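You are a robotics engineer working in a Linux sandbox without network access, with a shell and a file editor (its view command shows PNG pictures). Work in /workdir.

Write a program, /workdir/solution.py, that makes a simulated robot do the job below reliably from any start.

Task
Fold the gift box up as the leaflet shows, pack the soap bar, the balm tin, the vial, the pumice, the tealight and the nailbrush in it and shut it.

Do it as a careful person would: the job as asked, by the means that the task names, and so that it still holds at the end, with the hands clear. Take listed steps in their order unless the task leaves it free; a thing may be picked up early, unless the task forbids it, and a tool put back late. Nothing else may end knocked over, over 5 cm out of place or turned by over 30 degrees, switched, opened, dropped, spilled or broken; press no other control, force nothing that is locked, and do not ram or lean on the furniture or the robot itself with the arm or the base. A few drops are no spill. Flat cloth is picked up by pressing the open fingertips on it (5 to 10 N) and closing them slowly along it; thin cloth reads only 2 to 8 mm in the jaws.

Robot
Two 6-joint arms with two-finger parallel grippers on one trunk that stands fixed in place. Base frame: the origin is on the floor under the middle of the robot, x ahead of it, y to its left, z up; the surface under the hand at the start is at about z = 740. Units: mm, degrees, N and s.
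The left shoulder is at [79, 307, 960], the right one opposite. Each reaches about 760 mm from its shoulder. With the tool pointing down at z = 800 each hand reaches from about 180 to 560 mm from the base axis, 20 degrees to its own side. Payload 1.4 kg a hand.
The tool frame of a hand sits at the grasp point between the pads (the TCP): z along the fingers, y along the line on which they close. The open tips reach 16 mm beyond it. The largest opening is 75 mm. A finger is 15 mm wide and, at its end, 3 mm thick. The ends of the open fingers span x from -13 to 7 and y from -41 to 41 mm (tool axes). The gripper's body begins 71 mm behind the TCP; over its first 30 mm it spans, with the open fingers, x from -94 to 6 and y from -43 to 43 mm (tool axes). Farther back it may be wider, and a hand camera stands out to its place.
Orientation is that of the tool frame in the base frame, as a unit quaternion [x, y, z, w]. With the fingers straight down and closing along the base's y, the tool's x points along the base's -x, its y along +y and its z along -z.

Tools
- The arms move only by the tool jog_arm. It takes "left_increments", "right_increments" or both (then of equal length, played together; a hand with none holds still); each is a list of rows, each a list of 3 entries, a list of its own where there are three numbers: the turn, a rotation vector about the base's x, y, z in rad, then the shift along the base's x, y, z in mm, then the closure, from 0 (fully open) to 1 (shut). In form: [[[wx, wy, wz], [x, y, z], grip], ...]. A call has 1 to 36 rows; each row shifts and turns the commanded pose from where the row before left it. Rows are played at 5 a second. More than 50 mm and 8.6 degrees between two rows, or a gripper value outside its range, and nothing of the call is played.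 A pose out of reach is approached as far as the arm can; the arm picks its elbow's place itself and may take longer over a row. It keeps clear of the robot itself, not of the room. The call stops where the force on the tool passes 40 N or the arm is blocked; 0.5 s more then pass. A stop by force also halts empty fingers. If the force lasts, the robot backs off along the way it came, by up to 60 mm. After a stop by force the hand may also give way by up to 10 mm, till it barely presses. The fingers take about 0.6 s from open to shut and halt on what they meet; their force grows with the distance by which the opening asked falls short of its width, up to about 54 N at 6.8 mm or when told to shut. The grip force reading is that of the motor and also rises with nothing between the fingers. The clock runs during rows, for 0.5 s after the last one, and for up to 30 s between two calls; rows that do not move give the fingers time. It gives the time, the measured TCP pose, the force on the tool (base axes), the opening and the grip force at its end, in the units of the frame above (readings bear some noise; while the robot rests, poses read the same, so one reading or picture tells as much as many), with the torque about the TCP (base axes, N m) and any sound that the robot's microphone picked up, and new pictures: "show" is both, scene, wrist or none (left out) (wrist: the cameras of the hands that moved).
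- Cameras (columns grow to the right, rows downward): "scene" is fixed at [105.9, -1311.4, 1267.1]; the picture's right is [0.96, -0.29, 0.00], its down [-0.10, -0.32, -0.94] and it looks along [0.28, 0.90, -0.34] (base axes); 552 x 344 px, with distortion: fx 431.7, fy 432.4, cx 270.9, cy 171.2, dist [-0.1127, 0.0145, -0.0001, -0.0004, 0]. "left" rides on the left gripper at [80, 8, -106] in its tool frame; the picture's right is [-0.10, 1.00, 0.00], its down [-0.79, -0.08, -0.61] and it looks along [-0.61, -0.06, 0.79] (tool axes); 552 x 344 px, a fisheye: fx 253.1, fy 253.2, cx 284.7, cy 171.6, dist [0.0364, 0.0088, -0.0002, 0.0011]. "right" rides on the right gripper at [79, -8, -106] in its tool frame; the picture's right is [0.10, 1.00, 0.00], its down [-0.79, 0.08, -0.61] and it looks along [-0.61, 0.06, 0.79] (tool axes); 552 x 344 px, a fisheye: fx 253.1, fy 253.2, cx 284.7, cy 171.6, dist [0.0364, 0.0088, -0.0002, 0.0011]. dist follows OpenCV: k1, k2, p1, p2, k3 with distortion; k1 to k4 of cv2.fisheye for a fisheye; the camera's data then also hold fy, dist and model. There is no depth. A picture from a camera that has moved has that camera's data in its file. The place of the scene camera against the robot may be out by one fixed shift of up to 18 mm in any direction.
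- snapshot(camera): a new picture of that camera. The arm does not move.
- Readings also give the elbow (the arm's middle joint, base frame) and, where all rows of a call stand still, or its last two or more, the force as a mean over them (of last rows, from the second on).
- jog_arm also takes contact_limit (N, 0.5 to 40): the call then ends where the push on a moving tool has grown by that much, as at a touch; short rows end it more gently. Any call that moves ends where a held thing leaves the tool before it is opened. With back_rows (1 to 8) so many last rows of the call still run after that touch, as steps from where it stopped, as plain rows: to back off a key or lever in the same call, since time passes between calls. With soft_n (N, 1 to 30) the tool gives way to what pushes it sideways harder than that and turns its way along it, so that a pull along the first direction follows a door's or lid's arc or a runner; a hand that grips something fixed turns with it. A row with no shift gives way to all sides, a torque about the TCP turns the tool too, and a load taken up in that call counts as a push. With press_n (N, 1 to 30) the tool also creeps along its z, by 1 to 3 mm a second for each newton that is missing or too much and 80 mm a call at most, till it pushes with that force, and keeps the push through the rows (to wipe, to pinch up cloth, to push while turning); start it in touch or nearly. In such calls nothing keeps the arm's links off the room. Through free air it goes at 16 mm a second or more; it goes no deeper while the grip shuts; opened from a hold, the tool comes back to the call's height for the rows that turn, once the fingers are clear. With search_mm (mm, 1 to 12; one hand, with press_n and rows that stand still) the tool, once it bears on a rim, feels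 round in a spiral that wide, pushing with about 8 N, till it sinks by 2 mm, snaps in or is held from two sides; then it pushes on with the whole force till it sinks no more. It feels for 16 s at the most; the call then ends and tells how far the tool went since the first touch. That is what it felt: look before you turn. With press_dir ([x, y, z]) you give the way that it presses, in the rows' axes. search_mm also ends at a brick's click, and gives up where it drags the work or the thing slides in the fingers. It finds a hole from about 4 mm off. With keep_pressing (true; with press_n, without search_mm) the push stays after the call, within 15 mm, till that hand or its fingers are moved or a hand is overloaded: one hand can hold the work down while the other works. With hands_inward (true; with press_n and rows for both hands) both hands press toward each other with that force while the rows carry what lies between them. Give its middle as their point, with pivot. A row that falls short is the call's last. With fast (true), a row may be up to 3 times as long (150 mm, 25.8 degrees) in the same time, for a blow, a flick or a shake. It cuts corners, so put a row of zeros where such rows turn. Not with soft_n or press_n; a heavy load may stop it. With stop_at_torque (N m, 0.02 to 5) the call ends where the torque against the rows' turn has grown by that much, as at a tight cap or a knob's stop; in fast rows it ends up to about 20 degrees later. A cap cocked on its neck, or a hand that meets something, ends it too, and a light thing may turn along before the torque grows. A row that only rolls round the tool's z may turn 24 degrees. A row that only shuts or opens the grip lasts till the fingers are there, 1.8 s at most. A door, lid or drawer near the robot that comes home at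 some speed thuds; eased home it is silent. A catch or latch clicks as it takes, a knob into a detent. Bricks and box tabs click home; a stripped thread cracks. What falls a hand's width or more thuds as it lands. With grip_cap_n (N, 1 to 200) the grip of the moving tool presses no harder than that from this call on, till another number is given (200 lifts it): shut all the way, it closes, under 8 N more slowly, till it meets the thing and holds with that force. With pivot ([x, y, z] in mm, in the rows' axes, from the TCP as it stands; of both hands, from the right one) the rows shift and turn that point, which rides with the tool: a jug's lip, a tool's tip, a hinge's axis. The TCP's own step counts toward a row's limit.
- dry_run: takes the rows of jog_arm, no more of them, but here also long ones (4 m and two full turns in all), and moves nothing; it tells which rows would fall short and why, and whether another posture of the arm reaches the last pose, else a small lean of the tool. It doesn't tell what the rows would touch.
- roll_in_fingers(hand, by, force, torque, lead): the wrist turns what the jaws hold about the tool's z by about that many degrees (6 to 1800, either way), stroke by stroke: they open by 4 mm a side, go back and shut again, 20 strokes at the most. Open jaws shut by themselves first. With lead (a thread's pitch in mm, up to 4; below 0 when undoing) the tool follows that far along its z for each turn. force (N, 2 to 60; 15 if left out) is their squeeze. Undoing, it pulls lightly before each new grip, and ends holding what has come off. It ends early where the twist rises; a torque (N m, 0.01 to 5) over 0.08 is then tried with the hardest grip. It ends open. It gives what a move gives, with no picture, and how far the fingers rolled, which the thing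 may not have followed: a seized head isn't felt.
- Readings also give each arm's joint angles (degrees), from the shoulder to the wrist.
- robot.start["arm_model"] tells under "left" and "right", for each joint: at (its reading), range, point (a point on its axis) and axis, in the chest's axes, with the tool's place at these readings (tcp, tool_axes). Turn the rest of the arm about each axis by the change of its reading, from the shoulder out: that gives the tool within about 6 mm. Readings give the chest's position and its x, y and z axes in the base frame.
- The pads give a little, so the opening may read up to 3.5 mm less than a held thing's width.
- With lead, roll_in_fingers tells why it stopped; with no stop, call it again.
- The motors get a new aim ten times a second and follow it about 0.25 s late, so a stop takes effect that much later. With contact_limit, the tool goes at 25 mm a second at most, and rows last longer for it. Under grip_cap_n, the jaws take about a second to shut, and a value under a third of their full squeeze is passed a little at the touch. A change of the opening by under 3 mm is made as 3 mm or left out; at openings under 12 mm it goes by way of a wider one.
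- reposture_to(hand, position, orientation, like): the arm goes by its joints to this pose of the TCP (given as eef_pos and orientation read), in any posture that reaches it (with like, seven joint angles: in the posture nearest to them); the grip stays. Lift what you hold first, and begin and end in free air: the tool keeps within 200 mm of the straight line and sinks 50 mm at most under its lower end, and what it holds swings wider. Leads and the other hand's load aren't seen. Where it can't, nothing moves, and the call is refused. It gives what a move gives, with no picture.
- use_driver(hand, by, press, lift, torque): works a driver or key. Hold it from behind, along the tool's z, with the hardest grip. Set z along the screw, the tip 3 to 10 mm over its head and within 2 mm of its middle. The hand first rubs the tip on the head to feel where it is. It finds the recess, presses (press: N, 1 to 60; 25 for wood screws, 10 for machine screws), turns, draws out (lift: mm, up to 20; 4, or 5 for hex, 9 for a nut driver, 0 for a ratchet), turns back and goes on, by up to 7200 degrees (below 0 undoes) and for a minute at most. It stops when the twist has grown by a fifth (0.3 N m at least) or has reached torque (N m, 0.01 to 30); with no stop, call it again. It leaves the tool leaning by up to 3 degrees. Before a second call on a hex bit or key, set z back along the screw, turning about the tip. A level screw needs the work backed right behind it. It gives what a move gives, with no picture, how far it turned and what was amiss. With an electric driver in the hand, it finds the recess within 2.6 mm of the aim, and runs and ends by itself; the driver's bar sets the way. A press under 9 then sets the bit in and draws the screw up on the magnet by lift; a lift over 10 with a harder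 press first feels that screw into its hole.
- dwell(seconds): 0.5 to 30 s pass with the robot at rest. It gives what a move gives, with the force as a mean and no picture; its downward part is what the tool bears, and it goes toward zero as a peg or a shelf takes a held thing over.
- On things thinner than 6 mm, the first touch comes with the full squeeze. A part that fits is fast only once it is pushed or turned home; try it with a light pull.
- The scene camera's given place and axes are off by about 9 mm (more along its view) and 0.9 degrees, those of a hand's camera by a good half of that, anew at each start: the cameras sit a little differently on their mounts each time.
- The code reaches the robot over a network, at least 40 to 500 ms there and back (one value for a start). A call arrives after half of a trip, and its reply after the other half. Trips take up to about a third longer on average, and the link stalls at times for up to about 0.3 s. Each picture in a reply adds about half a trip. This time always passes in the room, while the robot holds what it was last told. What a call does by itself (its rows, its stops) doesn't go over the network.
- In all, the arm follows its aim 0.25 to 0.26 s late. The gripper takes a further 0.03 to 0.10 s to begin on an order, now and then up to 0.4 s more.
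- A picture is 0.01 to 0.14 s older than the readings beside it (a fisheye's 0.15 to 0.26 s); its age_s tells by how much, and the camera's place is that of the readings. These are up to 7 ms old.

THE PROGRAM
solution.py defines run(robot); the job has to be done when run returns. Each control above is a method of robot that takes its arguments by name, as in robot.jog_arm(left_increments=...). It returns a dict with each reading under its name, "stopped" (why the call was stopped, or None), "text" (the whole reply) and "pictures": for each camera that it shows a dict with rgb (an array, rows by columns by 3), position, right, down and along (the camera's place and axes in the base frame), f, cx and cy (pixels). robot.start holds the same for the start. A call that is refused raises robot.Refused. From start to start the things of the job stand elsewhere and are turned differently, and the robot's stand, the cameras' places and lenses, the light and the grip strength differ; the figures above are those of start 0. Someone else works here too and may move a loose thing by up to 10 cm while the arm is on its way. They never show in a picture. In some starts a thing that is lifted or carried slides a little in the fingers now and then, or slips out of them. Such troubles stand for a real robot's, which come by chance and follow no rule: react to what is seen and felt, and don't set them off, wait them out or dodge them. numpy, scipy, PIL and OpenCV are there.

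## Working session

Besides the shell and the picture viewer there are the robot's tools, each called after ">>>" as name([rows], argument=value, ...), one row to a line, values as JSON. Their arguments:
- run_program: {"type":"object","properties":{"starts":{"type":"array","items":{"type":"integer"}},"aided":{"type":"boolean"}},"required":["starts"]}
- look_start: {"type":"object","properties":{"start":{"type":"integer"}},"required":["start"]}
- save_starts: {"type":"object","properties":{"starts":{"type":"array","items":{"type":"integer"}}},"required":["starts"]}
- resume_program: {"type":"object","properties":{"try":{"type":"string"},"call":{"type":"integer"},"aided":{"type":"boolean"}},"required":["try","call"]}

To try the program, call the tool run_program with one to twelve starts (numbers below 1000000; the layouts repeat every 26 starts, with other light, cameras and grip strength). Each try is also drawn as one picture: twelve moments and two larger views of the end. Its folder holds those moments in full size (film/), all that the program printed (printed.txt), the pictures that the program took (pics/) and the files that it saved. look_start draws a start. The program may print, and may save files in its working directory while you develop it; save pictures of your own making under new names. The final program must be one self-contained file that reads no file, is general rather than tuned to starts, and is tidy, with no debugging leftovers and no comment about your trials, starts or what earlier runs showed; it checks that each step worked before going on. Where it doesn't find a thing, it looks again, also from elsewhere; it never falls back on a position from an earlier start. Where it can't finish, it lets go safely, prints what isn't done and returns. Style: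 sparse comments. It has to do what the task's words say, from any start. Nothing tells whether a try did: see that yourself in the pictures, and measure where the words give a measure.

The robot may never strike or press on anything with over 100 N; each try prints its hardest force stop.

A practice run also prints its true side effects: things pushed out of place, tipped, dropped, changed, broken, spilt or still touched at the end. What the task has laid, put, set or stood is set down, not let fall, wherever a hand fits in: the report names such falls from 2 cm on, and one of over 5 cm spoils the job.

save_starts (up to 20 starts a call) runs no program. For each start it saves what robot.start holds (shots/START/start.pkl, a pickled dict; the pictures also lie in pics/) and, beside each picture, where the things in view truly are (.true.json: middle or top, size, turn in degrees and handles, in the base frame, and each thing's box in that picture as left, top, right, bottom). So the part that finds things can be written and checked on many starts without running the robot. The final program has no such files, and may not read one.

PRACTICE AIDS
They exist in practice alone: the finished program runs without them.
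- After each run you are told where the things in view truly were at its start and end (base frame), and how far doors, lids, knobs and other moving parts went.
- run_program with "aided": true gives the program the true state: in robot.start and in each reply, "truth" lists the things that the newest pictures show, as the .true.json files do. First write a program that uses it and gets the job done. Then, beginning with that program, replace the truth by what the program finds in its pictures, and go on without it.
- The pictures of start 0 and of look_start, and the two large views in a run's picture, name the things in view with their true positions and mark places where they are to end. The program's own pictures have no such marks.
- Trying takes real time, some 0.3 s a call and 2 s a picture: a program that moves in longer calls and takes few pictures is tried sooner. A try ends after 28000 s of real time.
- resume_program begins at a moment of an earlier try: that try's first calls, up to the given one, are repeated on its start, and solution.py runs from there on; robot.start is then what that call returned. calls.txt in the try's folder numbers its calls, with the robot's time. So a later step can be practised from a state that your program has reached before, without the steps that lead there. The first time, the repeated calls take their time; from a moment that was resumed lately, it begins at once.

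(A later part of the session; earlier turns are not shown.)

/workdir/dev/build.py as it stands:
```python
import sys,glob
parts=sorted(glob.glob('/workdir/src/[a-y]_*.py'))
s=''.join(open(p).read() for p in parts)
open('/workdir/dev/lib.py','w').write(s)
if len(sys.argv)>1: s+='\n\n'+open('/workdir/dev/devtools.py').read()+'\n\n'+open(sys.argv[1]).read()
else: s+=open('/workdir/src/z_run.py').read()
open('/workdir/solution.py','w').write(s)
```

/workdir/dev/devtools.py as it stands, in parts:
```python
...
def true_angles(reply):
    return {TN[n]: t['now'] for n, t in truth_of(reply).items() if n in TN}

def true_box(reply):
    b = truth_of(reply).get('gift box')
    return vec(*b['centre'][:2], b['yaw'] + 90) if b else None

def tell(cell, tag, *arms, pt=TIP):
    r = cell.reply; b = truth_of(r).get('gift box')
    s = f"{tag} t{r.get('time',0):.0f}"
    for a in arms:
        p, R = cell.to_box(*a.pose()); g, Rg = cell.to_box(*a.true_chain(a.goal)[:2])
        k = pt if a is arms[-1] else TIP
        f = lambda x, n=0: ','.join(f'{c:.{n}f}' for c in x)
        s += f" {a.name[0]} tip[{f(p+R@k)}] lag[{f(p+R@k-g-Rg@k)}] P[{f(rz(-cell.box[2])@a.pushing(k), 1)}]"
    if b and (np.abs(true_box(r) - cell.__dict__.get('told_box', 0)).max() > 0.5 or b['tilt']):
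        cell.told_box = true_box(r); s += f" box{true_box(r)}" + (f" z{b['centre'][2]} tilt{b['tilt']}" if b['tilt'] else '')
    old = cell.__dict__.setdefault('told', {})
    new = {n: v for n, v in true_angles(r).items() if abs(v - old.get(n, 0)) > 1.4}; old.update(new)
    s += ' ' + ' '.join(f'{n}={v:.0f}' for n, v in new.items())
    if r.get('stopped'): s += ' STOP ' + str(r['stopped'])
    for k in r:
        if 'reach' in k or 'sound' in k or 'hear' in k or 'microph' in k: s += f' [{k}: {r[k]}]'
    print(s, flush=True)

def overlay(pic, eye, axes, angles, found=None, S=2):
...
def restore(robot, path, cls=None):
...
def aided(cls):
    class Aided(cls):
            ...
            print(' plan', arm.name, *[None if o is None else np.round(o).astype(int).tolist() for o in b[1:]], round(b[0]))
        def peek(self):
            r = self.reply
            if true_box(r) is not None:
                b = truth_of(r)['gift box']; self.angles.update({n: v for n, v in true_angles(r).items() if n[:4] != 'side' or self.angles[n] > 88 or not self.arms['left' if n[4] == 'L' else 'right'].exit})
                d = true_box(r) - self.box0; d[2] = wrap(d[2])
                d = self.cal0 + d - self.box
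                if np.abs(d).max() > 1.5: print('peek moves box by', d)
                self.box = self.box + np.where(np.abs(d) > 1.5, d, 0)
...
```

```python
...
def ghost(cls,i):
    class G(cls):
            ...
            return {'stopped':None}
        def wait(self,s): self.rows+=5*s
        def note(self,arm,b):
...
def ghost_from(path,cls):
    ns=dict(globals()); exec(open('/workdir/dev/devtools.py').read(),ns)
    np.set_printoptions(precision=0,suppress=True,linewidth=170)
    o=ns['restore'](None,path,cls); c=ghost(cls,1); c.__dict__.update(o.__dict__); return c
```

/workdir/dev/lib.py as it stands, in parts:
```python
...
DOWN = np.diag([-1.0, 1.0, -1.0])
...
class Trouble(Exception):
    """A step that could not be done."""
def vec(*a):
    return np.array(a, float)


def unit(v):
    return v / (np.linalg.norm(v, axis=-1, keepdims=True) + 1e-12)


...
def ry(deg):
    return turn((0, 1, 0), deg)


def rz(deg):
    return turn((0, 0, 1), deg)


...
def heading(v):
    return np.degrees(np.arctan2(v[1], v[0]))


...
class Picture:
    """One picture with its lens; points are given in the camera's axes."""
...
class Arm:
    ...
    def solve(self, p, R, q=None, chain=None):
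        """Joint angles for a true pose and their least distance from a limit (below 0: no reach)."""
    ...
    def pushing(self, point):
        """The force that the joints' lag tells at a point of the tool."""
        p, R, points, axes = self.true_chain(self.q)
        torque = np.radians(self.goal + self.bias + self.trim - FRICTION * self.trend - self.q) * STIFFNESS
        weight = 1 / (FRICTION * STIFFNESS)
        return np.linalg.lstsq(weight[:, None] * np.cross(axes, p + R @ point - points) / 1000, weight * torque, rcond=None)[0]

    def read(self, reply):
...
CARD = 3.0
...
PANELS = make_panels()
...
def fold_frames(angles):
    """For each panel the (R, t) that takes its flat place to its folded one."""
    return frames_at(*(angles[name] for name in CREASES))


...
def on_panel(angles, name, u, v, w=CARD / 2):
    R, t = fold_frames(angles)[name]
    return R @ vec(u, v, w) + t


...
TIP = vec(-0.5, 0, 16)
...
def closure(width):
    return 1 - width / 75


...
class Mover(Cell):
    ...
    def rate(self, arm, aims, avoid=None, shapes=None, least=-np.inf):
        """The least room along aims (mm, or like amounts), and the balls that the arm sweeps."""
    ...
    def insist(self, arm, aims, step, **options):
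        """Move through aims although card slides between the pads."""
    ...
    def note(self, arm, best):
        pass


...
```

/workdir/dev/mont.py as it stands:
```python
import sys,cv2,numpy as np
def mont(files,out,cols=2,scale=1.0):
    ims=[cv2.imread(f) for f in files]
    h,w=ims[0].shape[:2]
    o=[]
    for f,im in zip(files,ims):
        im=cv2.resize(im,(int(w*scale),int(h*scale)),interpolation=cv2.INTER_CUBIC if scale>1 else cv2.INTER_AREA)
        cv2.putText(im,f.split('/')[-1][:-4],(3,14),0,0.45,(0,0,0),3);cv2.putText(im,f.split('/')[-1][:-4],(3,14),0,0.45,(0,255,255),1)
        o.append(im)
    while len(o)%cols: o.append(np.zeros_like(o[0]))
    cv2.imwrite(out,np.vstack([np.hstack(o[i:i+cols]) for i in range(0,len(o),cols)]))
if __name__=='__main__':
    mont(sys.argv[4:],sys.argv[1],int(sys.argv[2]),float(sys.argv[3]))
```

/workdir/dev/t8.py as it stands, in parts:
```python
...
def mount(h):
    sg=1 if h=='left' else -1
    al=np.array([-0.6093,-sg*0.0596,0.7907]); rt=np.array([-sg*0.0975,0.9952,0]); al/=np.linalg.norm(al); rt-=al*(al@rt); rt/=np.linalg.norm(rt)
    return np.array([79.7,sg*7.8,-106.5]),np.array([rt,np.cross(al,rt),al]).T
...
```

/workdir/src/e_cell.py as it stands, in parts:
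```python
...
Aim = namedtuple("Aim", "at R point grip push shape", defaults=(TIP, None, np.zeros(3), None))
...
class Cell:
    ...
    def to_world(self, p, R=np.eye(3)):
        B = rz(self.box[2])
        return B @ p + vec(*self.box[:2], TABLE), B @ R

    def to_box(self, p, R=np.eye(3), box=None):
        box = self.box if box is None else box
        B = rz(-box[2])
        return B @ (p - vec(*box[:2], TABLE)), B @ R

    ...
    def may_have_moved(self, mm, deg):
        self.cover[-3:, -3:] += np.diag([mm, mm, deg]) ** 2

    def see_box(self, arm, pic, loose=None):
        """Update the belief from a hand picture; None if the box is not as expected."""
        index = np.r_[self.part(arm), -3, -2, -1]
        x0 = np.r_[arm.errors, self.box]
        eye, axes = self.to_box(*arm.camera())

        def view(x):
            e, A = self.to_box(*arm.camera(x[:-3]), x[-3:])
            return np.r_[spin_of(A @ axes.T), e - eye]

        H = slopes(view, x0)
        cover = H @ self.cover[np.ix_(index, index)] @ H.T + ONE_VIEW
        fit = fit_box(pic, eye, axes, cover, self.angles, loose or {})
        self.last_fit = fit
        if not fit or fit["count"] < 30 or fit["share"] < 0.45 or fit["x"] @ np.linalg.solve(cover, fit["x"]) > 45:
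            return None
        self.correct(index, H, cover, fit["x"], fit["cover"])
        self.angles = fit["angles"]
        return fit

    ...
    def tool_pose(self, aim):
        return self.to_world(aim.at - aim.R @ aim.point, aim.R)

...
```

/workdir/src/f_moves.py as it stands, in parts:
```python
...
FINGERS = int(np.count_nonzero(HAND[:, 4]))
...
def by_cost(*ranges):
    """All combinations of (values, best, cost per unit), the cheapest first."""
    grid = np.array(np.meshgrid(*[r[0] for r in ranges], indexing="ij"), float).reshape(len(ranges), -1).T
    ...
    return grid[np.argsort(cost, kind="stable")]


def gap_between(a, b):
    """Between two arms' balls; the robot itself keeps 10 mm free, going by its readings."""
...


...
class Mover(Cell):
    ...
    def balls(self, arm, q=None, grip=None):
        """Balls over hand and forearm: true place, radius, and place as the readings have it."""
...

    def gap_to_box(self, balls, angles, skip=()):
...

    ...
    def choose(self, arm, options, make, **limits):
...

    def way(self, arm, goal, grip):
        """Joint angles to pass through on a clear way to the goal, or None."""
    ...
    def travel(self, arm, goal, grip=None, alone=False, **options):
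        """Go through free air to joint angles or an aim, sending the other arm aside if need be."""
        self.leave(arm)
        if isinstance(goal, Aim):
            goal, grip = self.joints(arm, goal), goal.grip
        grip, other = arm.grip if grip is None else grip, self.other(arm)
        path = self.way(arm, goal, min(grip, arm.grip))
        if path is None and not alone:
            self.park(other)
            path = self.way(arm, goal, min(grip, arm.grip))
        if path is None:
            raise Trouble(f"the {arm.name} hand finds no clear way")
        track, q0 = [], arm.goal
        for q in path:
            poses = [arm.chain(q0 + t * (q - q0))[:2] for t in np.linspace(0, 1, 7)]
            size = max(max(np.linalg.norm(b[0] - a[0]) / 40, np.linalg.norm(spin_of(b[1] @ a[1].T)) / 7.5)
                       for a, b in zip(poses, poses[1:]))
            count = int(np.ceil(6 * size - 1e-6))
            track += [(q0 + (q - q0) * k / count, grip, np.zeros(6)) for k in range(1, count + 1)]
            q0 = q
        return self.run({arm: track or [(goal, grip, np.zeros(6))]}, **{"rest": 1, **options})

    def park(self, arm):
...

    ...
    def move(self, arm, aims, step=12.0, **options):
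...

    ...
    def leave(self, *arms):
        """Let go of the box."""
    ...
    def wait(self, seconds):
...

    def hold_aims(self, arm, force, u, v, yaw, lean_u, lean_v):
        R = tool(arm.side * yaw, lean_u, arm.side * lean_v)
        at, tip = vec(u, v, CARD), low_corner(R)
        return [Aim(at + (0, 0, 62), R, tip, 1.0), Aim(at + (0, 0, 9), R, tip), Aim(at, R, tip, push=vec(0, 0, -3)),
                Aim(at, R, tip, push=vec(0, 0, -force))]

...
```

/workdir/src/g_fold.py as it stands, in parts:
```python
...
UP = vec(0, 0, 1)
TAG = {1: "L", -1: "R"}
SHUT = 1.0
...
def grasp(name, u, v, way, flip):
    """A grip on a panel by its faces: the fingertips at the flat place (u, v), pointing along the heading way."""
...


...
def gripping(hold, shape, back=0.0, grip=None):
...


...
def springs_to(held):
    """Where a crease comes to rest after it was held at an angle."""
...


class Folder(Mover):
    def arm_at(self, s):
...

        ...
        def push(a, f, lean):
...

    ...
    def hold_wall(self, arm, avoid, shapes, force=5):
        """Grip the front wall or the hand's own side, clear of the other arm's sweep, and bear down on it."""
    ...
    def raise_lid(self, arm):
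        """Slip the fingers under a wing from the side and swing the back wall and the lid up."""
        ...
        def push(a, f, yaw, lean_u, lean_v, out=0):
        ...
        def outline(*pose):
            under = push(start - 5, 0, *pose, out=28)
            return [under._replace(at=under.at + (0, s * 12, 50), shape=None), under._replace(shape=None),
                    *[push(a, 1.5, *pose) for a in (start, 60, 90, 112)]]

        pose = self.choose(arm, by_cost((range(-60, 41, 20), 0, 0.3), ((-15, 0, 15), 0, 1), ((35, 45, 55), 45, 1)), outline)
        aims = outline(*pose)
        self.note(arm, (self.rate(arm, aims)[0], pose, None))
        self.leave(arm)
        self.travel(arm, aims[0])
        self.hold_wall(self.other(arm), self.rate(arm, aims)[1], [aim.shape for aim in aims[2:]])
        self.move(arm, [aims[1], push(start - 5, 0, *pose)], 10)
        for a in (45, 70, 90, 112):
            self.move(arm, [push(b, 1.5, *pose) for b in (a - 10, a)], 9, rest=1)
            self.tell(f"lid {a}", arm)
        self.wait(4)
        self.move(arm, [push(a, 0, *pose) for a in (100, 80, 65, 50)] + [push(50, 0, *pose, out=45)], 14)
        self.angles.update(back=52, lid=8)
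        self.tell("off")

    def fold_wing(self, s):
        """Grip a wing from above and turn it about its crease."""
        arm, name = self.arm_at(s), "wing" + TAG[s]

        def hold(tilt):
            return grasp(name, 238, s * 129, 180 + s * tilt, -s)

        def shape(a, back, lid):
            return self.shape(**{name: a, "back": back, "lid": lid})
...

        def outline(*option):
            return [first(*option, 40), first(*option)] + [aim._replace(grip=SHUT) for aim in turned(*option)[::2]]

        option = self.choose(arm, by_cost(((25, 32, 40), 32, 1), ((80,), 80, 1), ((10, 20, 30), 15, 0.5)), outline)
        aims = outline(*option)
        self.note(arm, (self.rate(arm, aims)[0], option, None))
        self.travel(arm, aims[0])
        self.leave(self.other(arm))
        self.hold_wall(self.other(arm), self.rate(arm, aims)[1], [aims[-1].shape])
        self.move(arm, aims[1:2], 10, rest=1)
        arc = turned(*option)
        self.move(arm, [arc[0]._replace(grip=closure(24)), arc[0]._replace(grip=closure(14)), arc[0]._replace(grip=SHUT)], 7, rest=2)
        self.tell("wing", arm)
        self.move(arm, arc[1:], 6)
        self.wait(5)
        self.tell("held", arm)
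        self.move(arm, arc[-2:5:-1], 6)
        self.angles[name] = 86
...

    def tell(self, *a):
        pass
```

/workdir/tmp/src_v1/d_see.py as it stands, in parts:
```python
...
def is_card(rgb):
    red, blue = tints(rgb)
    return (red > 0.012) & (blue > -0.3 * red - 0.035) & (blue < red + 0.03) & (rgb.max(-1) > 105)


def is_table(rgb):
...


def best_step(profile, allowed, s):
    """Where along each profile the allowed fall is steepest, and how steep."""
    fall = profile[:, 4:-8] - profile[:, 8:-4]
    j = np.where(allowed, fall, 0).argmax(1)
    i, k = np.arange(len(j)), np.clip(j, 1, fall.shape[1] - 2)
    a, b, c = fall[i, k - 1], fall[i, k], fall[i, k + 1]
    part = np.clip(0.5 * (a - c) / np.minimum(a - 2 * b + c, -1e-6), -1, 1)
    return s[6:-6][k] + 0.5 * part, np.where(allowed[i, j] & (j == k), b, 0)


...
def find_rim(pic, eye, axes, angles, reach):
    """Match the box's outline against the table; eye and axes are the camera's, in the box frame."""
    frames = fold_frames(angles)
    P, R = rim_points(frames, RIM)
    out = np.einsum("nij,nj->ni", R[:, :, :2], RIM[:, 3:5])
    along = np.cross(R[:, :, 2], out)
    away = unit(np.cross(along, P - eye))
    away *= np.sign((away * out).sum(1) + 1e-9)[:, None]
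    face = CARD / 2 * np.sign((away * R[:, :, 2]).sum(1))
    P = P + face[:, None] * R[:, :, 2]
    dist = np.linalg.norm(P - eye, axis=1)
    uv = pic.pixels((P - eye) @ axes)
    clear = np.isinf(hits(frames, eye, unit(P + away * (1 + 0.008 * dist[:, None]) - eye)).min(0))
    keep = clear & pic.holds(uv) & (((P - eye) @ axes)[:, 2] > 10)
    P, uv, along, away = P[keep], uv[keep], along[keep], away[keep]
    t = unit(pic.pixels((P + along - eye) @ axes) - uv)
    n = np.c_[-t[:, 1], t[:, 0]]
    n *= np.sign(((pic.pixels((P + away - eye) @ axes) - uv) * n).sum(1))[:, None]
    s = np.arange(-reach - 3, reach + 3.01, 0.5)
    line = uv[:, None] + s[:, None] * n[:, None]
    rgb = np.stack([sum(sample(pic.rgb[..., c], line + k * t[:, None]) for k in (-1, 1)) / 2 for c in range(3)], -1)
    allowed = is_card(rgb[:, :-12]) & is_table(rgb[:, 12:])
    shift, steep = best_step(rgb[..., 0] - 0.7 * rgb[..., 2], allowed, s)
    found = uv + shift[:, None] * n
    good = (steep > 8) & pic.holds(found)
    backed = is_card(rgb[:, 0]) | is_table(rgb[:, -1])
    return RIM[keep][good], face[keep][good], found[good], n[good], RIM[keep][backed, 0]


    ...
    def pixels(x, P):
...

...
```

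View /workdir/tmp/m.png

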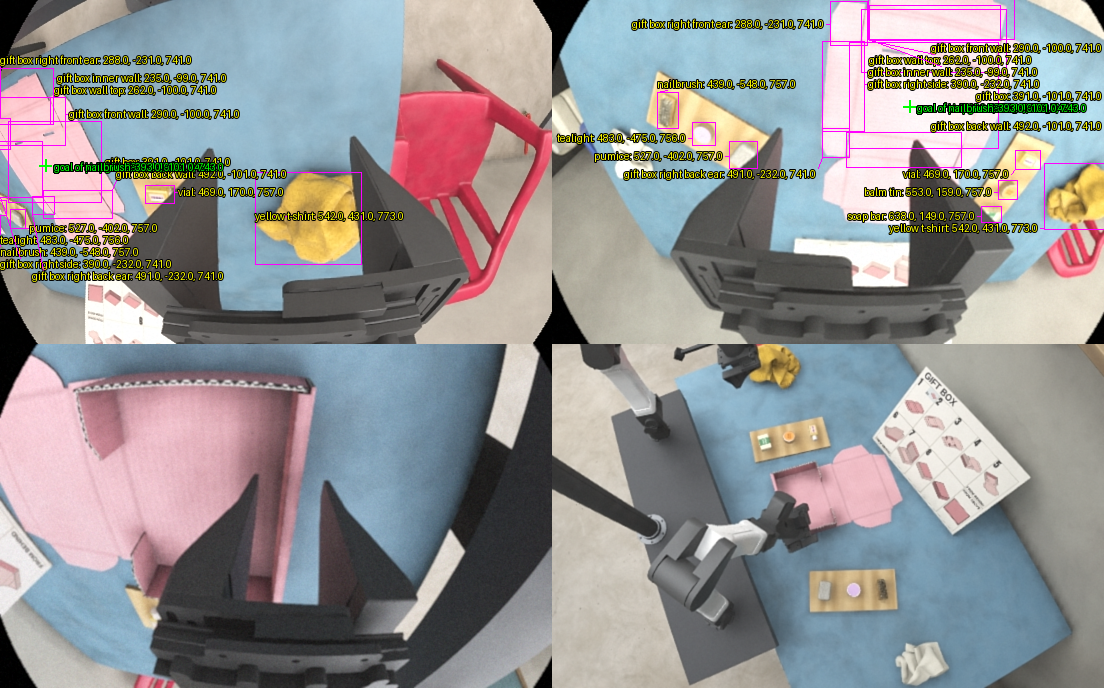

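```bash
cd /workdir && python - <<'EOF'
s=open('src/d_see.py').read()
s=s.replace('''    return (red > 0.012) & (blue > -0.3 * red - 0.035) & (blue < red + 0.03) & (rgb.max(-1) > 105)
''','''    lit = rgb.max(-1) > np.where(red > 0.12, 55, 105)
    return (red > 0.012) & (red < 0.5) & (blue > -0.3 * red - 0.035) & (blue < red + 0.03) & lit
''')
s=s.replace('''def best_step(''','''def is_ground(rgb):
    """Anything that is neither card nor the dark robot."""
    return is_table(rgb) | ((rgb.max(-1) > 150) & ~is_card(rgb))


def make_borders():
    borders = {}
    for name, (_, _, _, outline) in PANELS.items():
        legs = zip(outline, np.roll(outline, -1, 0))
        flat = np.concatenate([np.linspace(a, b, 1 + int(np.linalg.norm(b - a) / 35), endpoint=False) for a, b in legs])
        borders[name] = np.c_[flat, np.full(len(flat), CARD / 2)]
    return borders


BORDERS = make_borders()


def card_votes(pic):
    """A quarter-size picture: 1 on card, -1 where there is none."""
    smooth = cv2.GaussianBlur(pic.rgb, (0, 0), 1.0)
    return cv2.resize(is_card(smooth) - is_ground(smooth).astype(np.float32), None, fx=0.25, fy=0.25, interpolation=cv2.INTER_AREA)


def silhouette(pic, eye, axes, angles):
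    frames, mask = fold_frames(angles), np.zeros((int(pic.size[1]) // 4, int(pic.size[0]) // 4), np.uint8)
    P = [flat @ frames[name][0].T + frames[name][1] for name, flat in BORDERS.items()]
    uv = np.rint(((pic.pixels((np.concatenate(P) - eye) @ axes) + 0.5) / 4 - 0.5) * 16).astype(np.int32)
    for part in np.split(uv, np.cumsum([len(p) for p in P])[:-1]):
        cv2.fillPoly(mask, [part], 1, shift=4)
    return mask


def climb(score, x, spread, strides=(1, 0.5, 0.25, 0.12)):
    """Pattern search for the best score, in strides that are parts of each value's spread."""
    best = score(x)
    for stride in strides:
        for _ in range(8):
            before = best
            for step in np.diag(spread * stride):
                for y in (x + step, x - step):
                    if (value := score(y)) > best:
                        best, x = value, y
            if best == before:
                break
    return best, x


def best_step(''')
s=s.replace('''    allowed = is_card(rgb[:, :-12]) & is_table(rgb[:, 12:])
    shift, steep = best_step(rgb[..., 0] - 0.7 * rgb[..., 2], allowed, s)
''','''    table, card = is_table(rgb[:, 12:]), is_card(rgb[:, :-12])
    shift, steep = best_step(rgb[..., 0] - 0.7 * rgb[..., 2], card & table, s)
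    other = best_step(rgb @ (1, -1.5, 0.5), card & is_ground(rgb[:, 12:]) & ~table, s)
    shift, steep = np.where(steep > 8, shift, other[0]), np.maximum(steep, other[1])
''')
s=s.replace("backed = is_card(rgb[:, 0]) | is_table(rgb[:, -1])","backed = is_card(rgb[:, 0]) == is_ground(rgb[:, -1])\n    backed &= is_card(rgb[:, 0]) | (rgb.max(-1).min(-1) > 90)")
s=s.replace("backed = is_card(rgb[:, 0]) == is_ground(rgb[:, -1])\n    backed &= is_card(rgb[:, 0]) | (rgb.max(-1).min(-1) > 90)","backed = (is_card(rgb) | is_ground(rgb))[:, [0, -1]].all(1)")
open('src/d_see.py','w').write(s)
s=open('src/e_cell.py').read()
s=s.replace('''    def see_box(self, arm''','''    def glimpse_box(self, arm, pic, loose, mm, deg):
        """Bring the box's place and loose creases (name: spread) near to what a hand picture shows."""
        votes, camera = card_votes(pic), arm.camera()
        x0, spread = np.r_[self.box, [self.angles[n] for n in loose]], np.r_[mm, mm, deg, list(loose.values())]

        def score(x):
            mask = silhouette(pic, *self.to_box(*camera, x[:3]), {**self.angles, **dict(zip(loose, x[3:]))})
            return (votes * mask).sum() - 3 * (((x - x0) / spread) ** 2).sum()

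        x = max((climb(score, x0 + np.r_[0, 0, 0, k * spread[3:]], spread) for k in ((0, -1, 1) if loose else (0,))), key=lambda r: r[0])[1]
        self.box, self.angles = x[:3], {**self.angles, **dict(zip(loose, x[3:]))}
        self.cover[-3:], self.cover[:, -3:] = 0, 0
        self.may_have_moved(6, 2)

    def see_box(self, arm''')
open('src/e_cell.py','w').write(s)
s=open('src/f_moves.py').read()
s=s.replace('''        path = self.way(arm, goal, min(grip, arm.grip))
        if path is None and not alone:''','''        if not alone and not other.exit and gap_between(self.balls(arm, goal, grip), self.balls(other)) < 20:
            self.park(other)
        path = self.way(arm, goal, min(grip, arm.grip))
        if path is None and not alone:''')
s=s.replace('''    def hold_aims(self''','''    def view_aim(self, arm, target, far, yaw, pitch):
        """An aim from which the hand's camera has a point of the box frame in the clear part of its picture."""
        out = heading(self.to_world(target)[0] - arm.points[0]) - self.box[2]
        R = rz(out) @ ry(-pitch) @ rz(yaw) @ DOWN
        return Aim(target - far * R @ arm.mount[1] @ unit(vec(0, -0.3, 1)), R, arm.mount[0], 0.0)

    def photograph(self, arm, aim=None):
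        if aim is not None:
            self.travel(arm, aim, rest=2)
        return Picture(self.robot.snapshot(camera=arm.name)["pictures"][arm.name])

    def look(self, arm, target, loose, far=330, mm=10, deg=4):
        """Find the box's place and its loose creases (name: spread), from another side if need be."""
        views = by_cost(((-70, -35, 0, 35, 70), -35 * arm.side, 0.4), ((-15, 0, 15, 30), 0, 1), ((far - 50, far, far + 50), far, 0.3))
        before, tried = (self.box, self.angles, self.cover.copy()), []

        def aims(yaw, pitch, far):
            aim = self.view_aim(arm, target, far, yaw, pitch)
            fingers = self.balls(arm, arm.solve(*self.tool_pose(aim))[0], 0.0)[:FINGERS]
            return [aim] if all(abs(yaw - y) > 40 for y in tried) and self.gap_to_box(fingers, self.angles) > 40 else []

        for _ in range(3):
            view = self.choose(arm, views, aims, enough=25, avoid=self.balls(self.other(arm)) if self.other(arm).exit else None)
            pic = self.photograph(arm, aims(*view)[0])
            tried.append(view[0])
            self.glimpse_box(arm, pic, loose, mm, deg)
            fit = self.see_box(arm, pic, {name: 4 for name in loose})
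            self.saw(arm, pic, loose)
            if fit:
                return fit
            self.box, self.angles, self.cover = before[0], before[1], before[2].copy()
        raise Trouble("the box does not look as it should")

    def saw(self, *a):
        pass

    def hold_aims(self''')
open('src/f_moves.py','w').write(s)
s=open('dev/devtools.py').read()
s=s.replace('''        def peek(self):''','''        def saw(self, arm, pic, loose):
            f = self.last_fit; self.nsaw = self.__dict__.get('nsaw', 0) + 1
            tb = true_box(self.reply); ta = true_angles(self.reply)
            d = '' if tb is None or not hasattr(self, 'cal0') else self.box - self.cal0 - tb + self.box0
            print(' saw', self.nsaw, arm.name, self.box, d, f and f"n{f['count']} {f['share']:.2f}", ' '.join(f"{n}={self.angles[n]:.0f}±{f['spread'][n] if f else 0:.1f}" + (f"({ta[n]:.0f})" if n in ta else '') for n in loose))
            cv2.imwrite(f'saw{self.nsaw}.png', overlay(pic, *self.to_box(*arm.camera()), self.angles, f and f['found'], 1))
            pickle.dump((pic.__dict__, self.to_box(*arm.camera()), self.angles, ta), open(f'saw{self.nsaw}.pkl', 'wb'))
        def peek(self):''')
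s=s.replace('''P[{f(rz(-cell.box[2])@a.pushing(k), 1)}]"''','''P[{f(rz(-cell.box[2])@a.pushing(k), 1)}] w{a.width:.1f}"''')
open('dev/devtools.py','w').write(s)
s=open('dev/ghost.py').read()
s=s.replace("        def wait(self,s)","        def photograph(self,arm,aim=None):\n            if aim is not None: self.travel(arm,aim)\n        def glimpse_box(self,*a): pass\n        def see_box(self,*a): return dict(ok=1)\n        def wait(self,s)")
open('dev/ghost.py','w').write(s)
s=open('src/g_fold.py').read()
s=s.replace("for a in (start, 60, 90, 112)]]","for a in (start, 60, 90, 126)]]")
s=s.replace('''        for a in (45, 70, 90, 112):
            self.move(arm, [push(b, 1.5, *pose) for b in (a - 10, a)], 9, rest=1)
            self.tell(f"lid {a}", arm)
        self.wait(4)
''','''        self.move(arm, [push(a, 2.5, *pose) for a in np.linspace(start + 10, 126, 10)], 9)
        self.wait(10)
        self.tell("lid", arm)
''')
s=s.replace("for a in (100, 80, 65, 50)] + [push(50, 0, *pose, out=45)], 14)","for a in (110, 90, 70, 50)] + [push(50, 0, *pose, out=45)], 14)")
s=s.replace("self.angles.update(back=52, lid=8)","self.angles.update(back=44, lid=12)")
s=s.replace("        self.travel(arm, aims[0])\n        self.leave(self.other(arm))\n","        self.leave(self.other(arm))\n        self.travel(arm, aims[0])\n")
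open('src/g_fold.py','w').write(s)
EOF
cat > dev/e8.py <<'EOF'
def steps(c):
    L, R = c.left, c.right
    c.look(R, vec(80, 0, 20), {'back': 6})
    c.raise_lid(R); c.leave(L)
    c.look(R, vec(90, 0, 70), {'back': 12, 'lid': 10})
    dump(c, 'raised')
    c.fold_wing(-1); c.leave(L)
    c.look(L, vec(90, 0, 70), {'back': 12, 'lid': 10, 'wingR': 15})
    c.fold_wing(1); c.leave(R)
    c.look(L, vec(90, 0, 70), {'back': 12, 'lid': 10, 'wingR': 15, 'wingL': 15})
    dump(c, 'wings')
FROM = '/workdir/runs/030_start1/tipped.state'
EOF
cat >> dev/devtools.py <<'EOF'

def run(robot):
    c = restore(robot, FROM, globals().get('CLS', Folder))
    try: steps(c)
    except Trouble as e: print('TROUBLE', e)
EOF
cat > dev/gh.py <<'EOF'
from ghost import *
dump=lambda *a: None
exec(open(sys.argv[1]).read())
c=ghost_from(FROM,globals().get('CLS',Folder)); c.peek=lambda: None; t=time.time()
try: steps(c)
finally: print(' '.join(c.notes), f'{c.rows/5:.0f}s cpu{time.time()-t:.0f}')
EOF
python dev/build.py dev/e8.py && cd dev && python gh.py e8.py 2>&1 | tail -8
```

```text
r[0,-15,55]14 l[0,-70,45]7 r[40,80,10]7 l[0,-45,45]14 l[40,80,20]7 r[0,-70,45]14 123s cpu5
```

>>> resume_program(try="030_start1", call=170, aided=true)

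```text
start 1: the program crashed; ended at 416 s after 0 calls; force stops 0; side effects: none; picture: runs/032_start1/film.png
truly, at the start (base frame, mm): gift box middle [362.0, -56.0, 741.0], turned -97.0 degrees; soap bar middle [357.0, 182.0, 757.0], turned -96.0 degrees; gift box inside top [364.0, -56.0, 743.0], turned -97.0 degrees; balm tin middle [440.0, 167.0, 757.0], turned -110.0 degrees; vial middle [524.0, 151.0, 757.0], turned -103.0 degrees; pumice middle [339.0, -346.0, 757.0], turned 59.0 degrees; tealight middle [418.0, -379.0, 756.0], turned 67.0 degrees; nailbrush middle [496.0, -413.0, 757.0], turned 73.0 degrees; yellow t-shirt middle [492.0, 481.0, 773.0], its own corners (two of the hem, then the upper outer ends) [[507.0, 525.0, 741.0], [512.0, 470.0, 741.0], [511.0, 382.0, 741.0], [441.0, 526.0, 741.0]], the middle of its top edge [490.0, 451.0, 797.0], 19% lying open; muslin middle [504.0, -653.0, 754.0], its own corners [[494.0, -583.0, 741.0], [440.0, -628.0, 741.0], [534.0, -691.0, 767.0], [579.0, -621.0, 741.0]], 22% lying open; brush board middle [418.0, -379.0, 744.0], turned 67.0 degrees; soap board middle [440.0, 167.0, 744.0], turned -100.0 degrees; gift box left front ear middle [276.0, 86.0, 741.0], turned to -0.0 degrees (shut 90.0, open 0.0); gift box left side middle [378.0, 74.0, 741.0], turned to 0.0 degrees (shut 90.0, open 0.0)
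truly, at the end (base frame, mm): gift box middle [341.0, -59.0, 741.0], turned -94.0 degrees; soap bar middle [357.0, 182.0, 757.0], turned -96.0 degrees; gift box inside top [343.0, -59.0, 743.0], turned -94.0 degrees; balm tin middle [440.0, 167.0, 757.0], turned -110.0 degrees; vial middle [524.0, 151.0, 757.0], turned -103.0 degrees; pumice middle [339.0, -346.0, 757.0], turned 59.0 degrees; tealight middle [418.0, -379.0, 756.0], turned 67.0 degrees; nailbrush middle [496.0, -413.0, 757.0], turned 73.0 degrees; gift box left side middle [348.0, 48.0, 766.0], turned to 88.5 degrees (shut 90.0, open 0.0); gift box right side middle [334.0, -166.0, 766.0], turned to 88.5 degrees (shut 90.0, open 0.0); gift box left front ear middle [273.0, 23.0, 767.0], turned to 89.9 degrees (shut 90.0, open 0.0); gift box right front ear middle [263.0, -132.0, 767.0], turned to 89.9 degrees (shut 90.0, open 0.0); gift box left back ear middle [419.0, 16.0, 767.0], turned to 89.3 degrees (shut 90.0, open 0.0); gift box right back ear middle [409.0, -143.0, 767.0], turned to 90.1 degrees (shut 90.0, open 0.0); gift box wall top middle [268.0, -54.0, 791.0], turned to 78.4 degrees (shut 90.0, open 0.0); gift box inner wall middle [271.0, -54.0, 768.0], turned to 100.6 degrees (shut 90.0, open 0.0)
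truly, parts that move: gift box left front ear turns from 90 (shut) to 0 (open) degrees: -0 at the start, -0 to 89.9 on the way, 89.9 at the end; gift box left side turns from 90 (shut) to 0 (open) degrees: 0 at the start, 0 to 89 on the way, 88.5 at the end; gift box wall top turns from 90 (shut) to 0 (open) degrees: 78 at the start, 78 to 78.4 on the way, 78.4 at the end; gift box left back ear turns from 90 (shut) to 0 (open) degrees: 89.6 at the start, 89.3 to 89.6 on the way, 89.3 at the end; gift box inner wall turns from 90 (shut) to 0 (open) degrees: 101 at the start, 100.6 to 101 on the way, 100.6 at the end; gift box front wall turns from 90 (shut) to 0 (open) degrees: 89.6 at the start, 89.5 to 89.6 on the way, 89.6 at the end; gift box right side turns from 90 (shut) to 0 (open) degrees: 90.1 at the start, 88.4 to 90.1 on the way, 88.5 at the end; gift box back wall turns from 90 (shut) to 0 (open) degrees: 0 at the start, 0 to 16.5 on the way, 16.2 at the end
Traceback (most recent call last):
  File "solution.py", line 1494, in run
    try: steps(c)
         ~~~~~^^^
  File "solution.py", line 1500, in steps
    c.look(R, vec(80, 0, 20), {'back': 6})
    ~~~~~~^^^^^^^^^^^^^^^^^^^^^^^^^^^^^^^^
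  File "solution.py", line 986, in look
    pic = self.photograph(arm, aims(*view)[0])
  File "solution.py", line 971, in photograph
    self.travel(arm, aim, rest=2)
    ~~~~~~~~~~~^^^^^^^^^^^^^^^^^^
  File "solution.py", line 902, in travel
    path = self.way(arm, goal, min(grip, arm.grip))
  File "solution.py", line 885, in way
    paths = sorted(([arm.goal, a, b, goal] for a in asides(arm.goal) for b in asides(goal)),
  File "solution.py", line 886, in <lambda>
    key=lambda path: sum(map(steps, path, path[1:])))
                     ~~~^^^^^^^^^^^^^^^^^^^^^^^^^^^^
TypeError: steps() takes 1 positional argument but 2 were given
```

```bash
cd /workdir && sed -i 's/\bsteps(/paces(/g; s/map(steps,/map(paces,/' src/f_moves.py && python dev/build.py dev/e8.py && cd dev && python gh.py e8.py 2>&1 | tail -3
```

```text
r[0,-15,55]14 l[0,-70,45]7 r[40,80,10]7 l[0,-45,45]14 l[40,80,20]7 r[0,-70,45]14 123s cpu7
```

>>> resume_program(try="030_start1", call=170, aided=true)

```text
start 1: the program ran to its end; ended at 556 s after 49 calls; force stops 0; side effects: none; picture: runs/033_start1/film.png
truly, at the start (base frame, mm): gift box middle [362.0, -56.0, 741.0], turned -97.0 degrees; soap bar middle [357.0, 182.0, 757.0], turned -96.0 degrees; gift box inside top [364.0, -56.0, 743.0], turned -97.0 degrees; balm tin middle [440.0, 167.0, 757.0], turned -110.0 degrees; vial middle [524.0, 151.0, 757.0], turned -103.0 degrees; pumice middle [339.0, -346.0, 757.0], turned 59.0 degrees; tealight middle [418.0, -379.0, 756.0], turned 67.0 degrees; nailbrush middle [496.0, -413.0, 757.0], turned 73.0 degrees; yellow t-shirt middle [492.0, 481.0, 773.0], its own corners (two of the hem, then the upper outer ends) [[507.0, 525.0, 741.0], [512.0, 470.0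, 741.0], [511.0, 382.0, 741.0], [441.0, 526.0, 741.0]], the middle of its top edge [490.0, 451.0, 797.0], 19% lying open; muslin middle [504.0, -653.0, 754.0], its own corners [[494.0, -583.0, 741.0], [440.0, -628.0, 741.0], [534.0, -691.0, 767.0], [579.0, -621.0, 741.0]], 22% lying open; brush board middle [418.0, -379.0, 744.0], turned 67.0 degrees; soap board middle [440.0, 167.0, 744.0], turned -100.0 degrees; gift box left front ear middle [276.0, 86.0, 741.0], turned to -0.0 degrees (shut 90.0, open 0.0); gift box left side middle [378.0, 74.0, 741.0], turned to 0.0 degrees (shut 90.0, open 0.0)
truly, at the end (base frame, mm): gift box middle [342.0, -62.0, 741.0], turned -95.0 degrees; soap bar middle [357.0, 182.0, 757.0], turned -96.0 degrees; gift box inside top [344.0, -62.0, 743.0], turned -95.0 degrees; balm tin middle [440.0, 167.0, 757.0], turned -110.0 degrees; vial middle [524.0, 151.0, 757.0], turned -103.0 degrees; pumice middle [339.0, -346.0, 757.0], turned 59.0 degrees; tealight middle [418.0, -379.0, 756.0], turned 67.0 degrees; nailbrush middle [496.0, -413.0, 757.0], turned 73.0 degrees; gift box right front ear middle [263.0, -134.0, 767.0], turned to 89.6 degrees (shut 90.0, open 0.0); gift box right side middle [333.0, -169.0, 766.0], turned to 88.7 degrees (shut 90.0, open 0.0); gift box wall top middle [269.0, -56.0, 791.0], turned to 80.5 degrees (shut 90.0, open 0.0); gift box inner wall middle [273.0, -56.0, 768.0], turned to 98.6 degrees (shut 90.0, open 0.0); gift box front wall middle [266.0, -56.0, 766.0], turned to 89.5 degrees (shut 90.0, open 0.0); gift box right back ear middle [408.0, -147.0, 767.0], turned to 90.0 degrees (shut 90.0, open 0.0); gift box lid flap middle [545.0, -79.0, 911.0], turned to -1.3 degrees (shut 90.0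, open 0.0); gift box left lid wing middle [505.0, 46.0, 838.0], turned to 0.4 degrees (shut 90.0, open 0.0)
truly, parts that move: gift box left front ear turns from 90 (shut) to 0 (open) degrees: -0 at the start, -0 to 90 on the way, 89.6 at the end; gift box left side turns from 90 (shut) to 0 (open) degrees: 0 at the start, 0 to 88.8 on the way, 88.8 at the end; gift box right side turns from 90 (shut) to 0 (open) degrees: 88.5 at the start, 88.5 to 88.8 on the way, 88.7 at the end; gift box right front ear turns from 90 (shut) to 0 (open) degrees: 89.9 at the start, 89.6 to 89.9 on the way, 89.6 at the end; gift box left back ear turns from 90 (shut) to 0 (open) degrees: 89.3 at the start, 89.3 to 90.1 on the way, 89.8 at the end; gift box right back ear turns from 90 (shut) to 0 (open) degrees: 90.1 at the start, 90 to 90.1 on the way, 90 at the end; gift box wall top turns from 90 (shut) to 0 (open) degrees: 78.4 at the start, 78.4 to 80.9 on the way, 80.5 at the end; gift box inner wall turns from 90 (shut) to 0 (open) degrees: 100.6 at the start, 98.6 to 100.7 on the way, 98.6 at the end
   >> 2 taken
 saw 1 right [345.7 -58.4  -3.6] [ 0.9 -1.1  0.2] n211 0.88 back=16±0.3(16)
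 plan right [0, -15, 55] None 14
 plan left [0, -70, 45] None 7
   >> 9 heard: click, click
lid t454 r tip[41,-130,117] lag[3,-4,-4] P[-2.3,1.4,-0.4] w0.0 box[340. -61.  -5.] z745.0 tilt2 wingR=6 top=80
off t458 box[340. -60.  -4.] z743.0 tilt1 wingR=2
   >> 15 taken
 saw 2 right [345.8 -56.8  -4.7] [ 2.  -1.5  0. ] n178 0.79 back=44±0.9 lid=11±1.3
CHECKPOINT raised call 185
 plan right [40, 80, 10] None 7
 plan left [0, -45, 45] None 14
wing t482 r tip[89,-130,162] lag[4,-1,-0] P[-1.0,-0.5,0.4] w2.1 box[343. -57.  -5.] 
held t494 r tip[72,-81,163] lag[2,-1,1] P[-0.4,0.1,-1.2] w2.1 box[342. -58.  -5.] z743.0 tilt1 wingR=145 flap=-6 lid=15
off t503 box[342. -58.  -5.] z742.0 tilt1 wingR=84 flap=-1
   >> 32 taken
 saw 3 left [347.  -57.3  -5. ] [ 1.3 -1.  -0.3] n183 0.80 back=43±1.1(42) lid=11±1.4(12) wingR=88±1.7(84)
 plan left [40, 80, 20] None 7
 plan right [0, -70, 45] None 14
wing t528 l tip[65,130,160] lag[-0,1,-1] P[-0.0,-0.1,0.1] w0.0 box[344. -60.  -5.] z742.0 tilt1 inner=100
held t540 l tip[51,79,157] lag[1,0,-1] P[-0.3,0.5,-0.6] w0.0 box[344. -60.  -5.] z742.0 tilt1 lid=13
off t550 box[344. -60.  -5.] z742.0 tilt1 
   >> 49 taken
 saw 4 left [347.1 -59.6  -5. ] [ 1.4  0.8 -0.3] n169 0.71 back=44±1.1(44) lid=10±1.6 wingR=79±2.6 wingL=40±3.5(0)
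CHECKPOINT wings call 219
```

```bash
cd /workdir && ls runs/033_start1/film; sed -n 203,219p runs/033_start1/calls.txt | tr '\n' ' '; python dev/mont.py tmp/m.png 2 1 runs/033_start1/saw[234].png runs/033_start1/film/10_*.png
```

```text
00_415s.png
01_437s.png
02_437s.png
03_460s.png
04_460s.png
05_489s.png
06_489s.png
07_516s.png
08_516s.png
09_544s.png
10_544s.png
11_556s.png
203 512.0 s jog_arm 204 516.1 s jog_arm 205 517.9 s jog_arm 206 519.8 s jog_arm 207 520.9 s jog_arm 208 522.5 s jog_arm 209 528.2 s jog_arm 210 534.9 s jog_arm 211 540.4 s dwell 212 543.5 s jog_arm 213 544.9 s jog_arm 214 548.1 s jog_arm 215 549.5 s jog_arm 216 551.2 s jog_arm 217 552.4 s jog_arm 218 555.9 s jog_arm 219 556.0 s snapshot 
```

View /workdir/tmp/m.png

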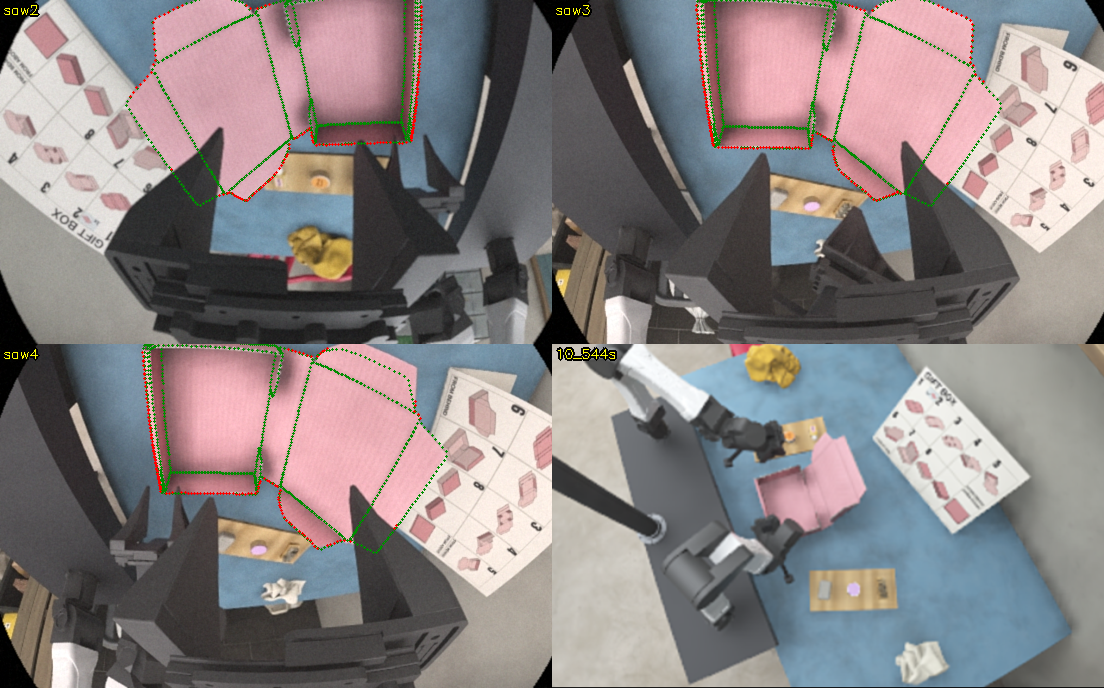

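```bash
cd /workdir && python - <<'EOF'
s=open('src/g_fold.py').read()
a=s.index("    def fold_wing(self"); b=s.index("    def tell(self")
s=s[:a]+'''    def hooking(self, hold, depth, shape):
        """Come down astride a panel of the leaning lid, draw it up to the shape with the rear finger, and grip it."""
        end, aims = gripping(hold, shape, grip=SHUT), []
        for t in np.linspace(0, 1, 5):
            now = gripping(hold, {n: a + t * (shape[n] - a) for n, a in self.angles.items()})
            width, at = 56 - 32 * t, now.at + depth * (end.R - now.R)[:, 2]
            aims.append(now._replace(at=at, R=end.R, point=TIP + (0, np.sign(end.R[0, 1]) * width / 2, 0), grip=closure(width)))
        behind = aims[0]._replace(at=aims[0].at + (14, 0, 0))
        return [behind._replace(at=behind.at + (depth + 22) * UP), behind, *aims[1:], end._replace(grip=closure(14)), end]

    def turn_lid_panel(self, arm, options, make):
        """Grip a wing or the flap and carry it through shapes, while the other hand holds the tray."""
        def outline(*option):
            hold, depth, shapes = make(*option)
            return self.hooking(hold, depth, shapes[0]) + [gripping(hold, shape, grip=SHUT) for shape in shapes[1:]]

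        option = self.choose(arm, options, outline, enough=9)
        (hold, depth, shapes), aims = make(*option), outline(*option)
        self.note(arm, (self.rate(arm, aims)[0], option, None))
        self.leave(self.other(arm))
        self.travel(arm, aims[0])
        self.hold_wall(self.other(arm), self.rate(arm, aims)[1], [shapes[0], shapes[-1]])
        self.move(arm, aims[1:2], 10, rest=1)
        self.move(arm, aims[2:8], 8, rest=2)
        self.tell("caught", arm)
        self.move(arm, aims[8:], 6)
        self.wait(5)
        self.tell("held", arm)
        name = hold[0]
        self.angles[name] = springs_to(shapes[-1][name])
        loose = {**shapes[-1], name: self.angles[name] + 4}
        self.move(arm, [gripping(hold, {**loose, name: a}) for a in np.linspace(shapes[-1][name], loose[name], 5)[1:]], 6)
        self.move(arm, [gripping(hold, loose, grip=closure(24))], rest=2)
        end = gripping(hold, self.angles)._replace(R=gripping(hold, loose).R)
        arm.exit = [end._replace(grip=closure(34)), end._replace(at=end.at - 45 * end.R[:, 2])]
        self.leave(arm)
        self.tell("off")

    def fold_wing(self, s):
        name = "wing" + TAG[s]

        def make(tilt, lid):
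            shapes = [self.shape(**{name: a}, back=80, lid=lid) for a in np.linspace(0, 146, 9)]
            return grasp(name, 234, s * 130, 180 + s * tilt, -s), 18, shapes

        self.turn_lid_panel(self.arm_at(s), by_cost(((32, 40, 48), 40, 1), ((10, 20, 30), 15, 0.5)), make)

    def bend_flap(self, arm):
        def make(top, v, tilt, flip, first, last):
            path = np.linspace((min(85, first - 18), max(18, first - 85), 0), (last - 8, 8, top), 9)
            shapes = [self.shape(back=back, lid=lid, flap=flap) for back, lid, flap in path]
            return grasp("flap", 284, arm.side * v, 180 + arm.side * tilt, flip), 26, shapes

        self.turn_lid_panel(arm, by_cost(((115, 125, 135), 135, 3), ((0, 35), 35, 0.1), ((-15, 0, 15), 0, 0.3), ((-1, 1), 0, 0),
                                         ((95, 105, 115), 105, 0.4), ((38, 48, 58), 52, 0.6)), make)

    def pinch_flap(self, arm):
        """Press the bent flap down with one fingertip till it lies between the fingers, and pinch it against the lid."""
        start = vec(*(self.angles[n] for n in ("back", "lid", "flap")))

        def axes(v, flip, lid):
            return gripping(grasp("lid", 250, v, 180, flip), self.shape(back=84, lid=lid)).R

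        def pressing(angles, f, width, v, flip, lid, gap=0):
            R, shape = axes(v, flip, lid), self.shape(back=angles[0], lid=angles[1], flap=angles[2])
            Q = fold_frames(shape)["lid"][0]
            at, front = on_panel(shape, "flap", 299, v, -gap), -np.sign(R[0, 1])
            return Aim(at, R, vec(-0.5, front * (width / 2 + 1.5), 16), closure(width), Q @ vec(-f, 0, min(f, 1.2)), shape)

        def pinching(depth, f, width, flap, v, flip, lid):
            R, shape = axes(v, flip, lid), self.shape(back=84, lid=lid, flap=flap)
            return Aim(on_panel(shape, "lid", 269.5 - depth, v, width / 2), R, TIP, closure(width), f * R[:, 2], shape)

        def outline(*option):
            upright = vec(84, option[2], start[2] + 10)
            return [pressing(start, 0, 40, *option, gap=30), pressing(start, 0, 40, *option),
                    *[pressing(a, 5, 40, *option) for a in np.linspace(start, upright, 5)],
                    pressing((84, option[2], 95), 8, 38, *option), pinching(14, 9, 33, 115, *option), pinching(30, 9, 31, 130, *option),
                    pinching(44, 2, 31, 130, *option), pinching(44, 0, 11, 168, *option)]

        option = self.choose(arm, by_cost((arm.side * vec(0, 35), 0, 0.1), ((-1, 1), 0, 0), ((8, 16, 24, 32), 12, 1)), outline)
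        aims = outline(*option)
        self.note(arm, (self.rate(arm, aims)[0], option, None))
        self.leave(self.other(arm))
        self.travel(arm, aims[0])
        self.hold_wall(self.other(arm), self.rate(arm, aims)[1], [aims[-1].shape])
        for k, aim in enumerate(aims[1:]):
            self.insist(arm, [aim], 5, rest=1)
            self.tell(f"flap {k}", arm, aim.point)
        self.wait(6)
        self.angles["flap"] = 98
        self.insist(arm, [pinching(30, 0, 56, 98, *option)], 5, rest=2)
        end = aims[-1]._replace(at=on_panel(self.angles, "lid", 269.5, option[0]) + (-15, 0, -20), grip=closure(70), shape=None)
        arm.exit = [end, end._replace(at=end.at + 75 * UP)]
        self.leave(arm)
        self.tell("off")

'''+s[b:]
open('src/g_fold.py','w').write(s)
EOF
cat > dev/e8.py <<'EOF'
def steps(c):
    L, R = c.left, c.right
    c.angles.update(wingL=0, wingR=84)
    c.fold_wing(1); c.leave(R)
    c.look(R, vec(90, 0, 70), {'back': 12, 'lid': 10, 'wingL': 15})
    dump(c, 'wings')
    c.bend_flap(R); c.leave(L)
    c.look(L, vec(110, 0, 90), {'back': 12, 'lid': 10, 'flap': 15})
    dump(c, 'bentflap')
    c.pinch_flap(R); c.leave(L)
    c.look(L, vec(110, 0, 90), {'back': 12, 'lid': 10, 'flap': 15})
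    dump(c, 'flap')
FROM = '/workdir/runs/033_start1/wings.state'
EOF
python dev/build.py dev/e8.py && cd dev && python gh.py e8.py 2>&1 | tail -8
```

```text
l[40,20]6 r[0,-70,45]14 r[135,35,0,1,115,48]11 l[0,-70,45]11 r[-35,1,32]15 l[0,-70,45]11 145s cpu6
```

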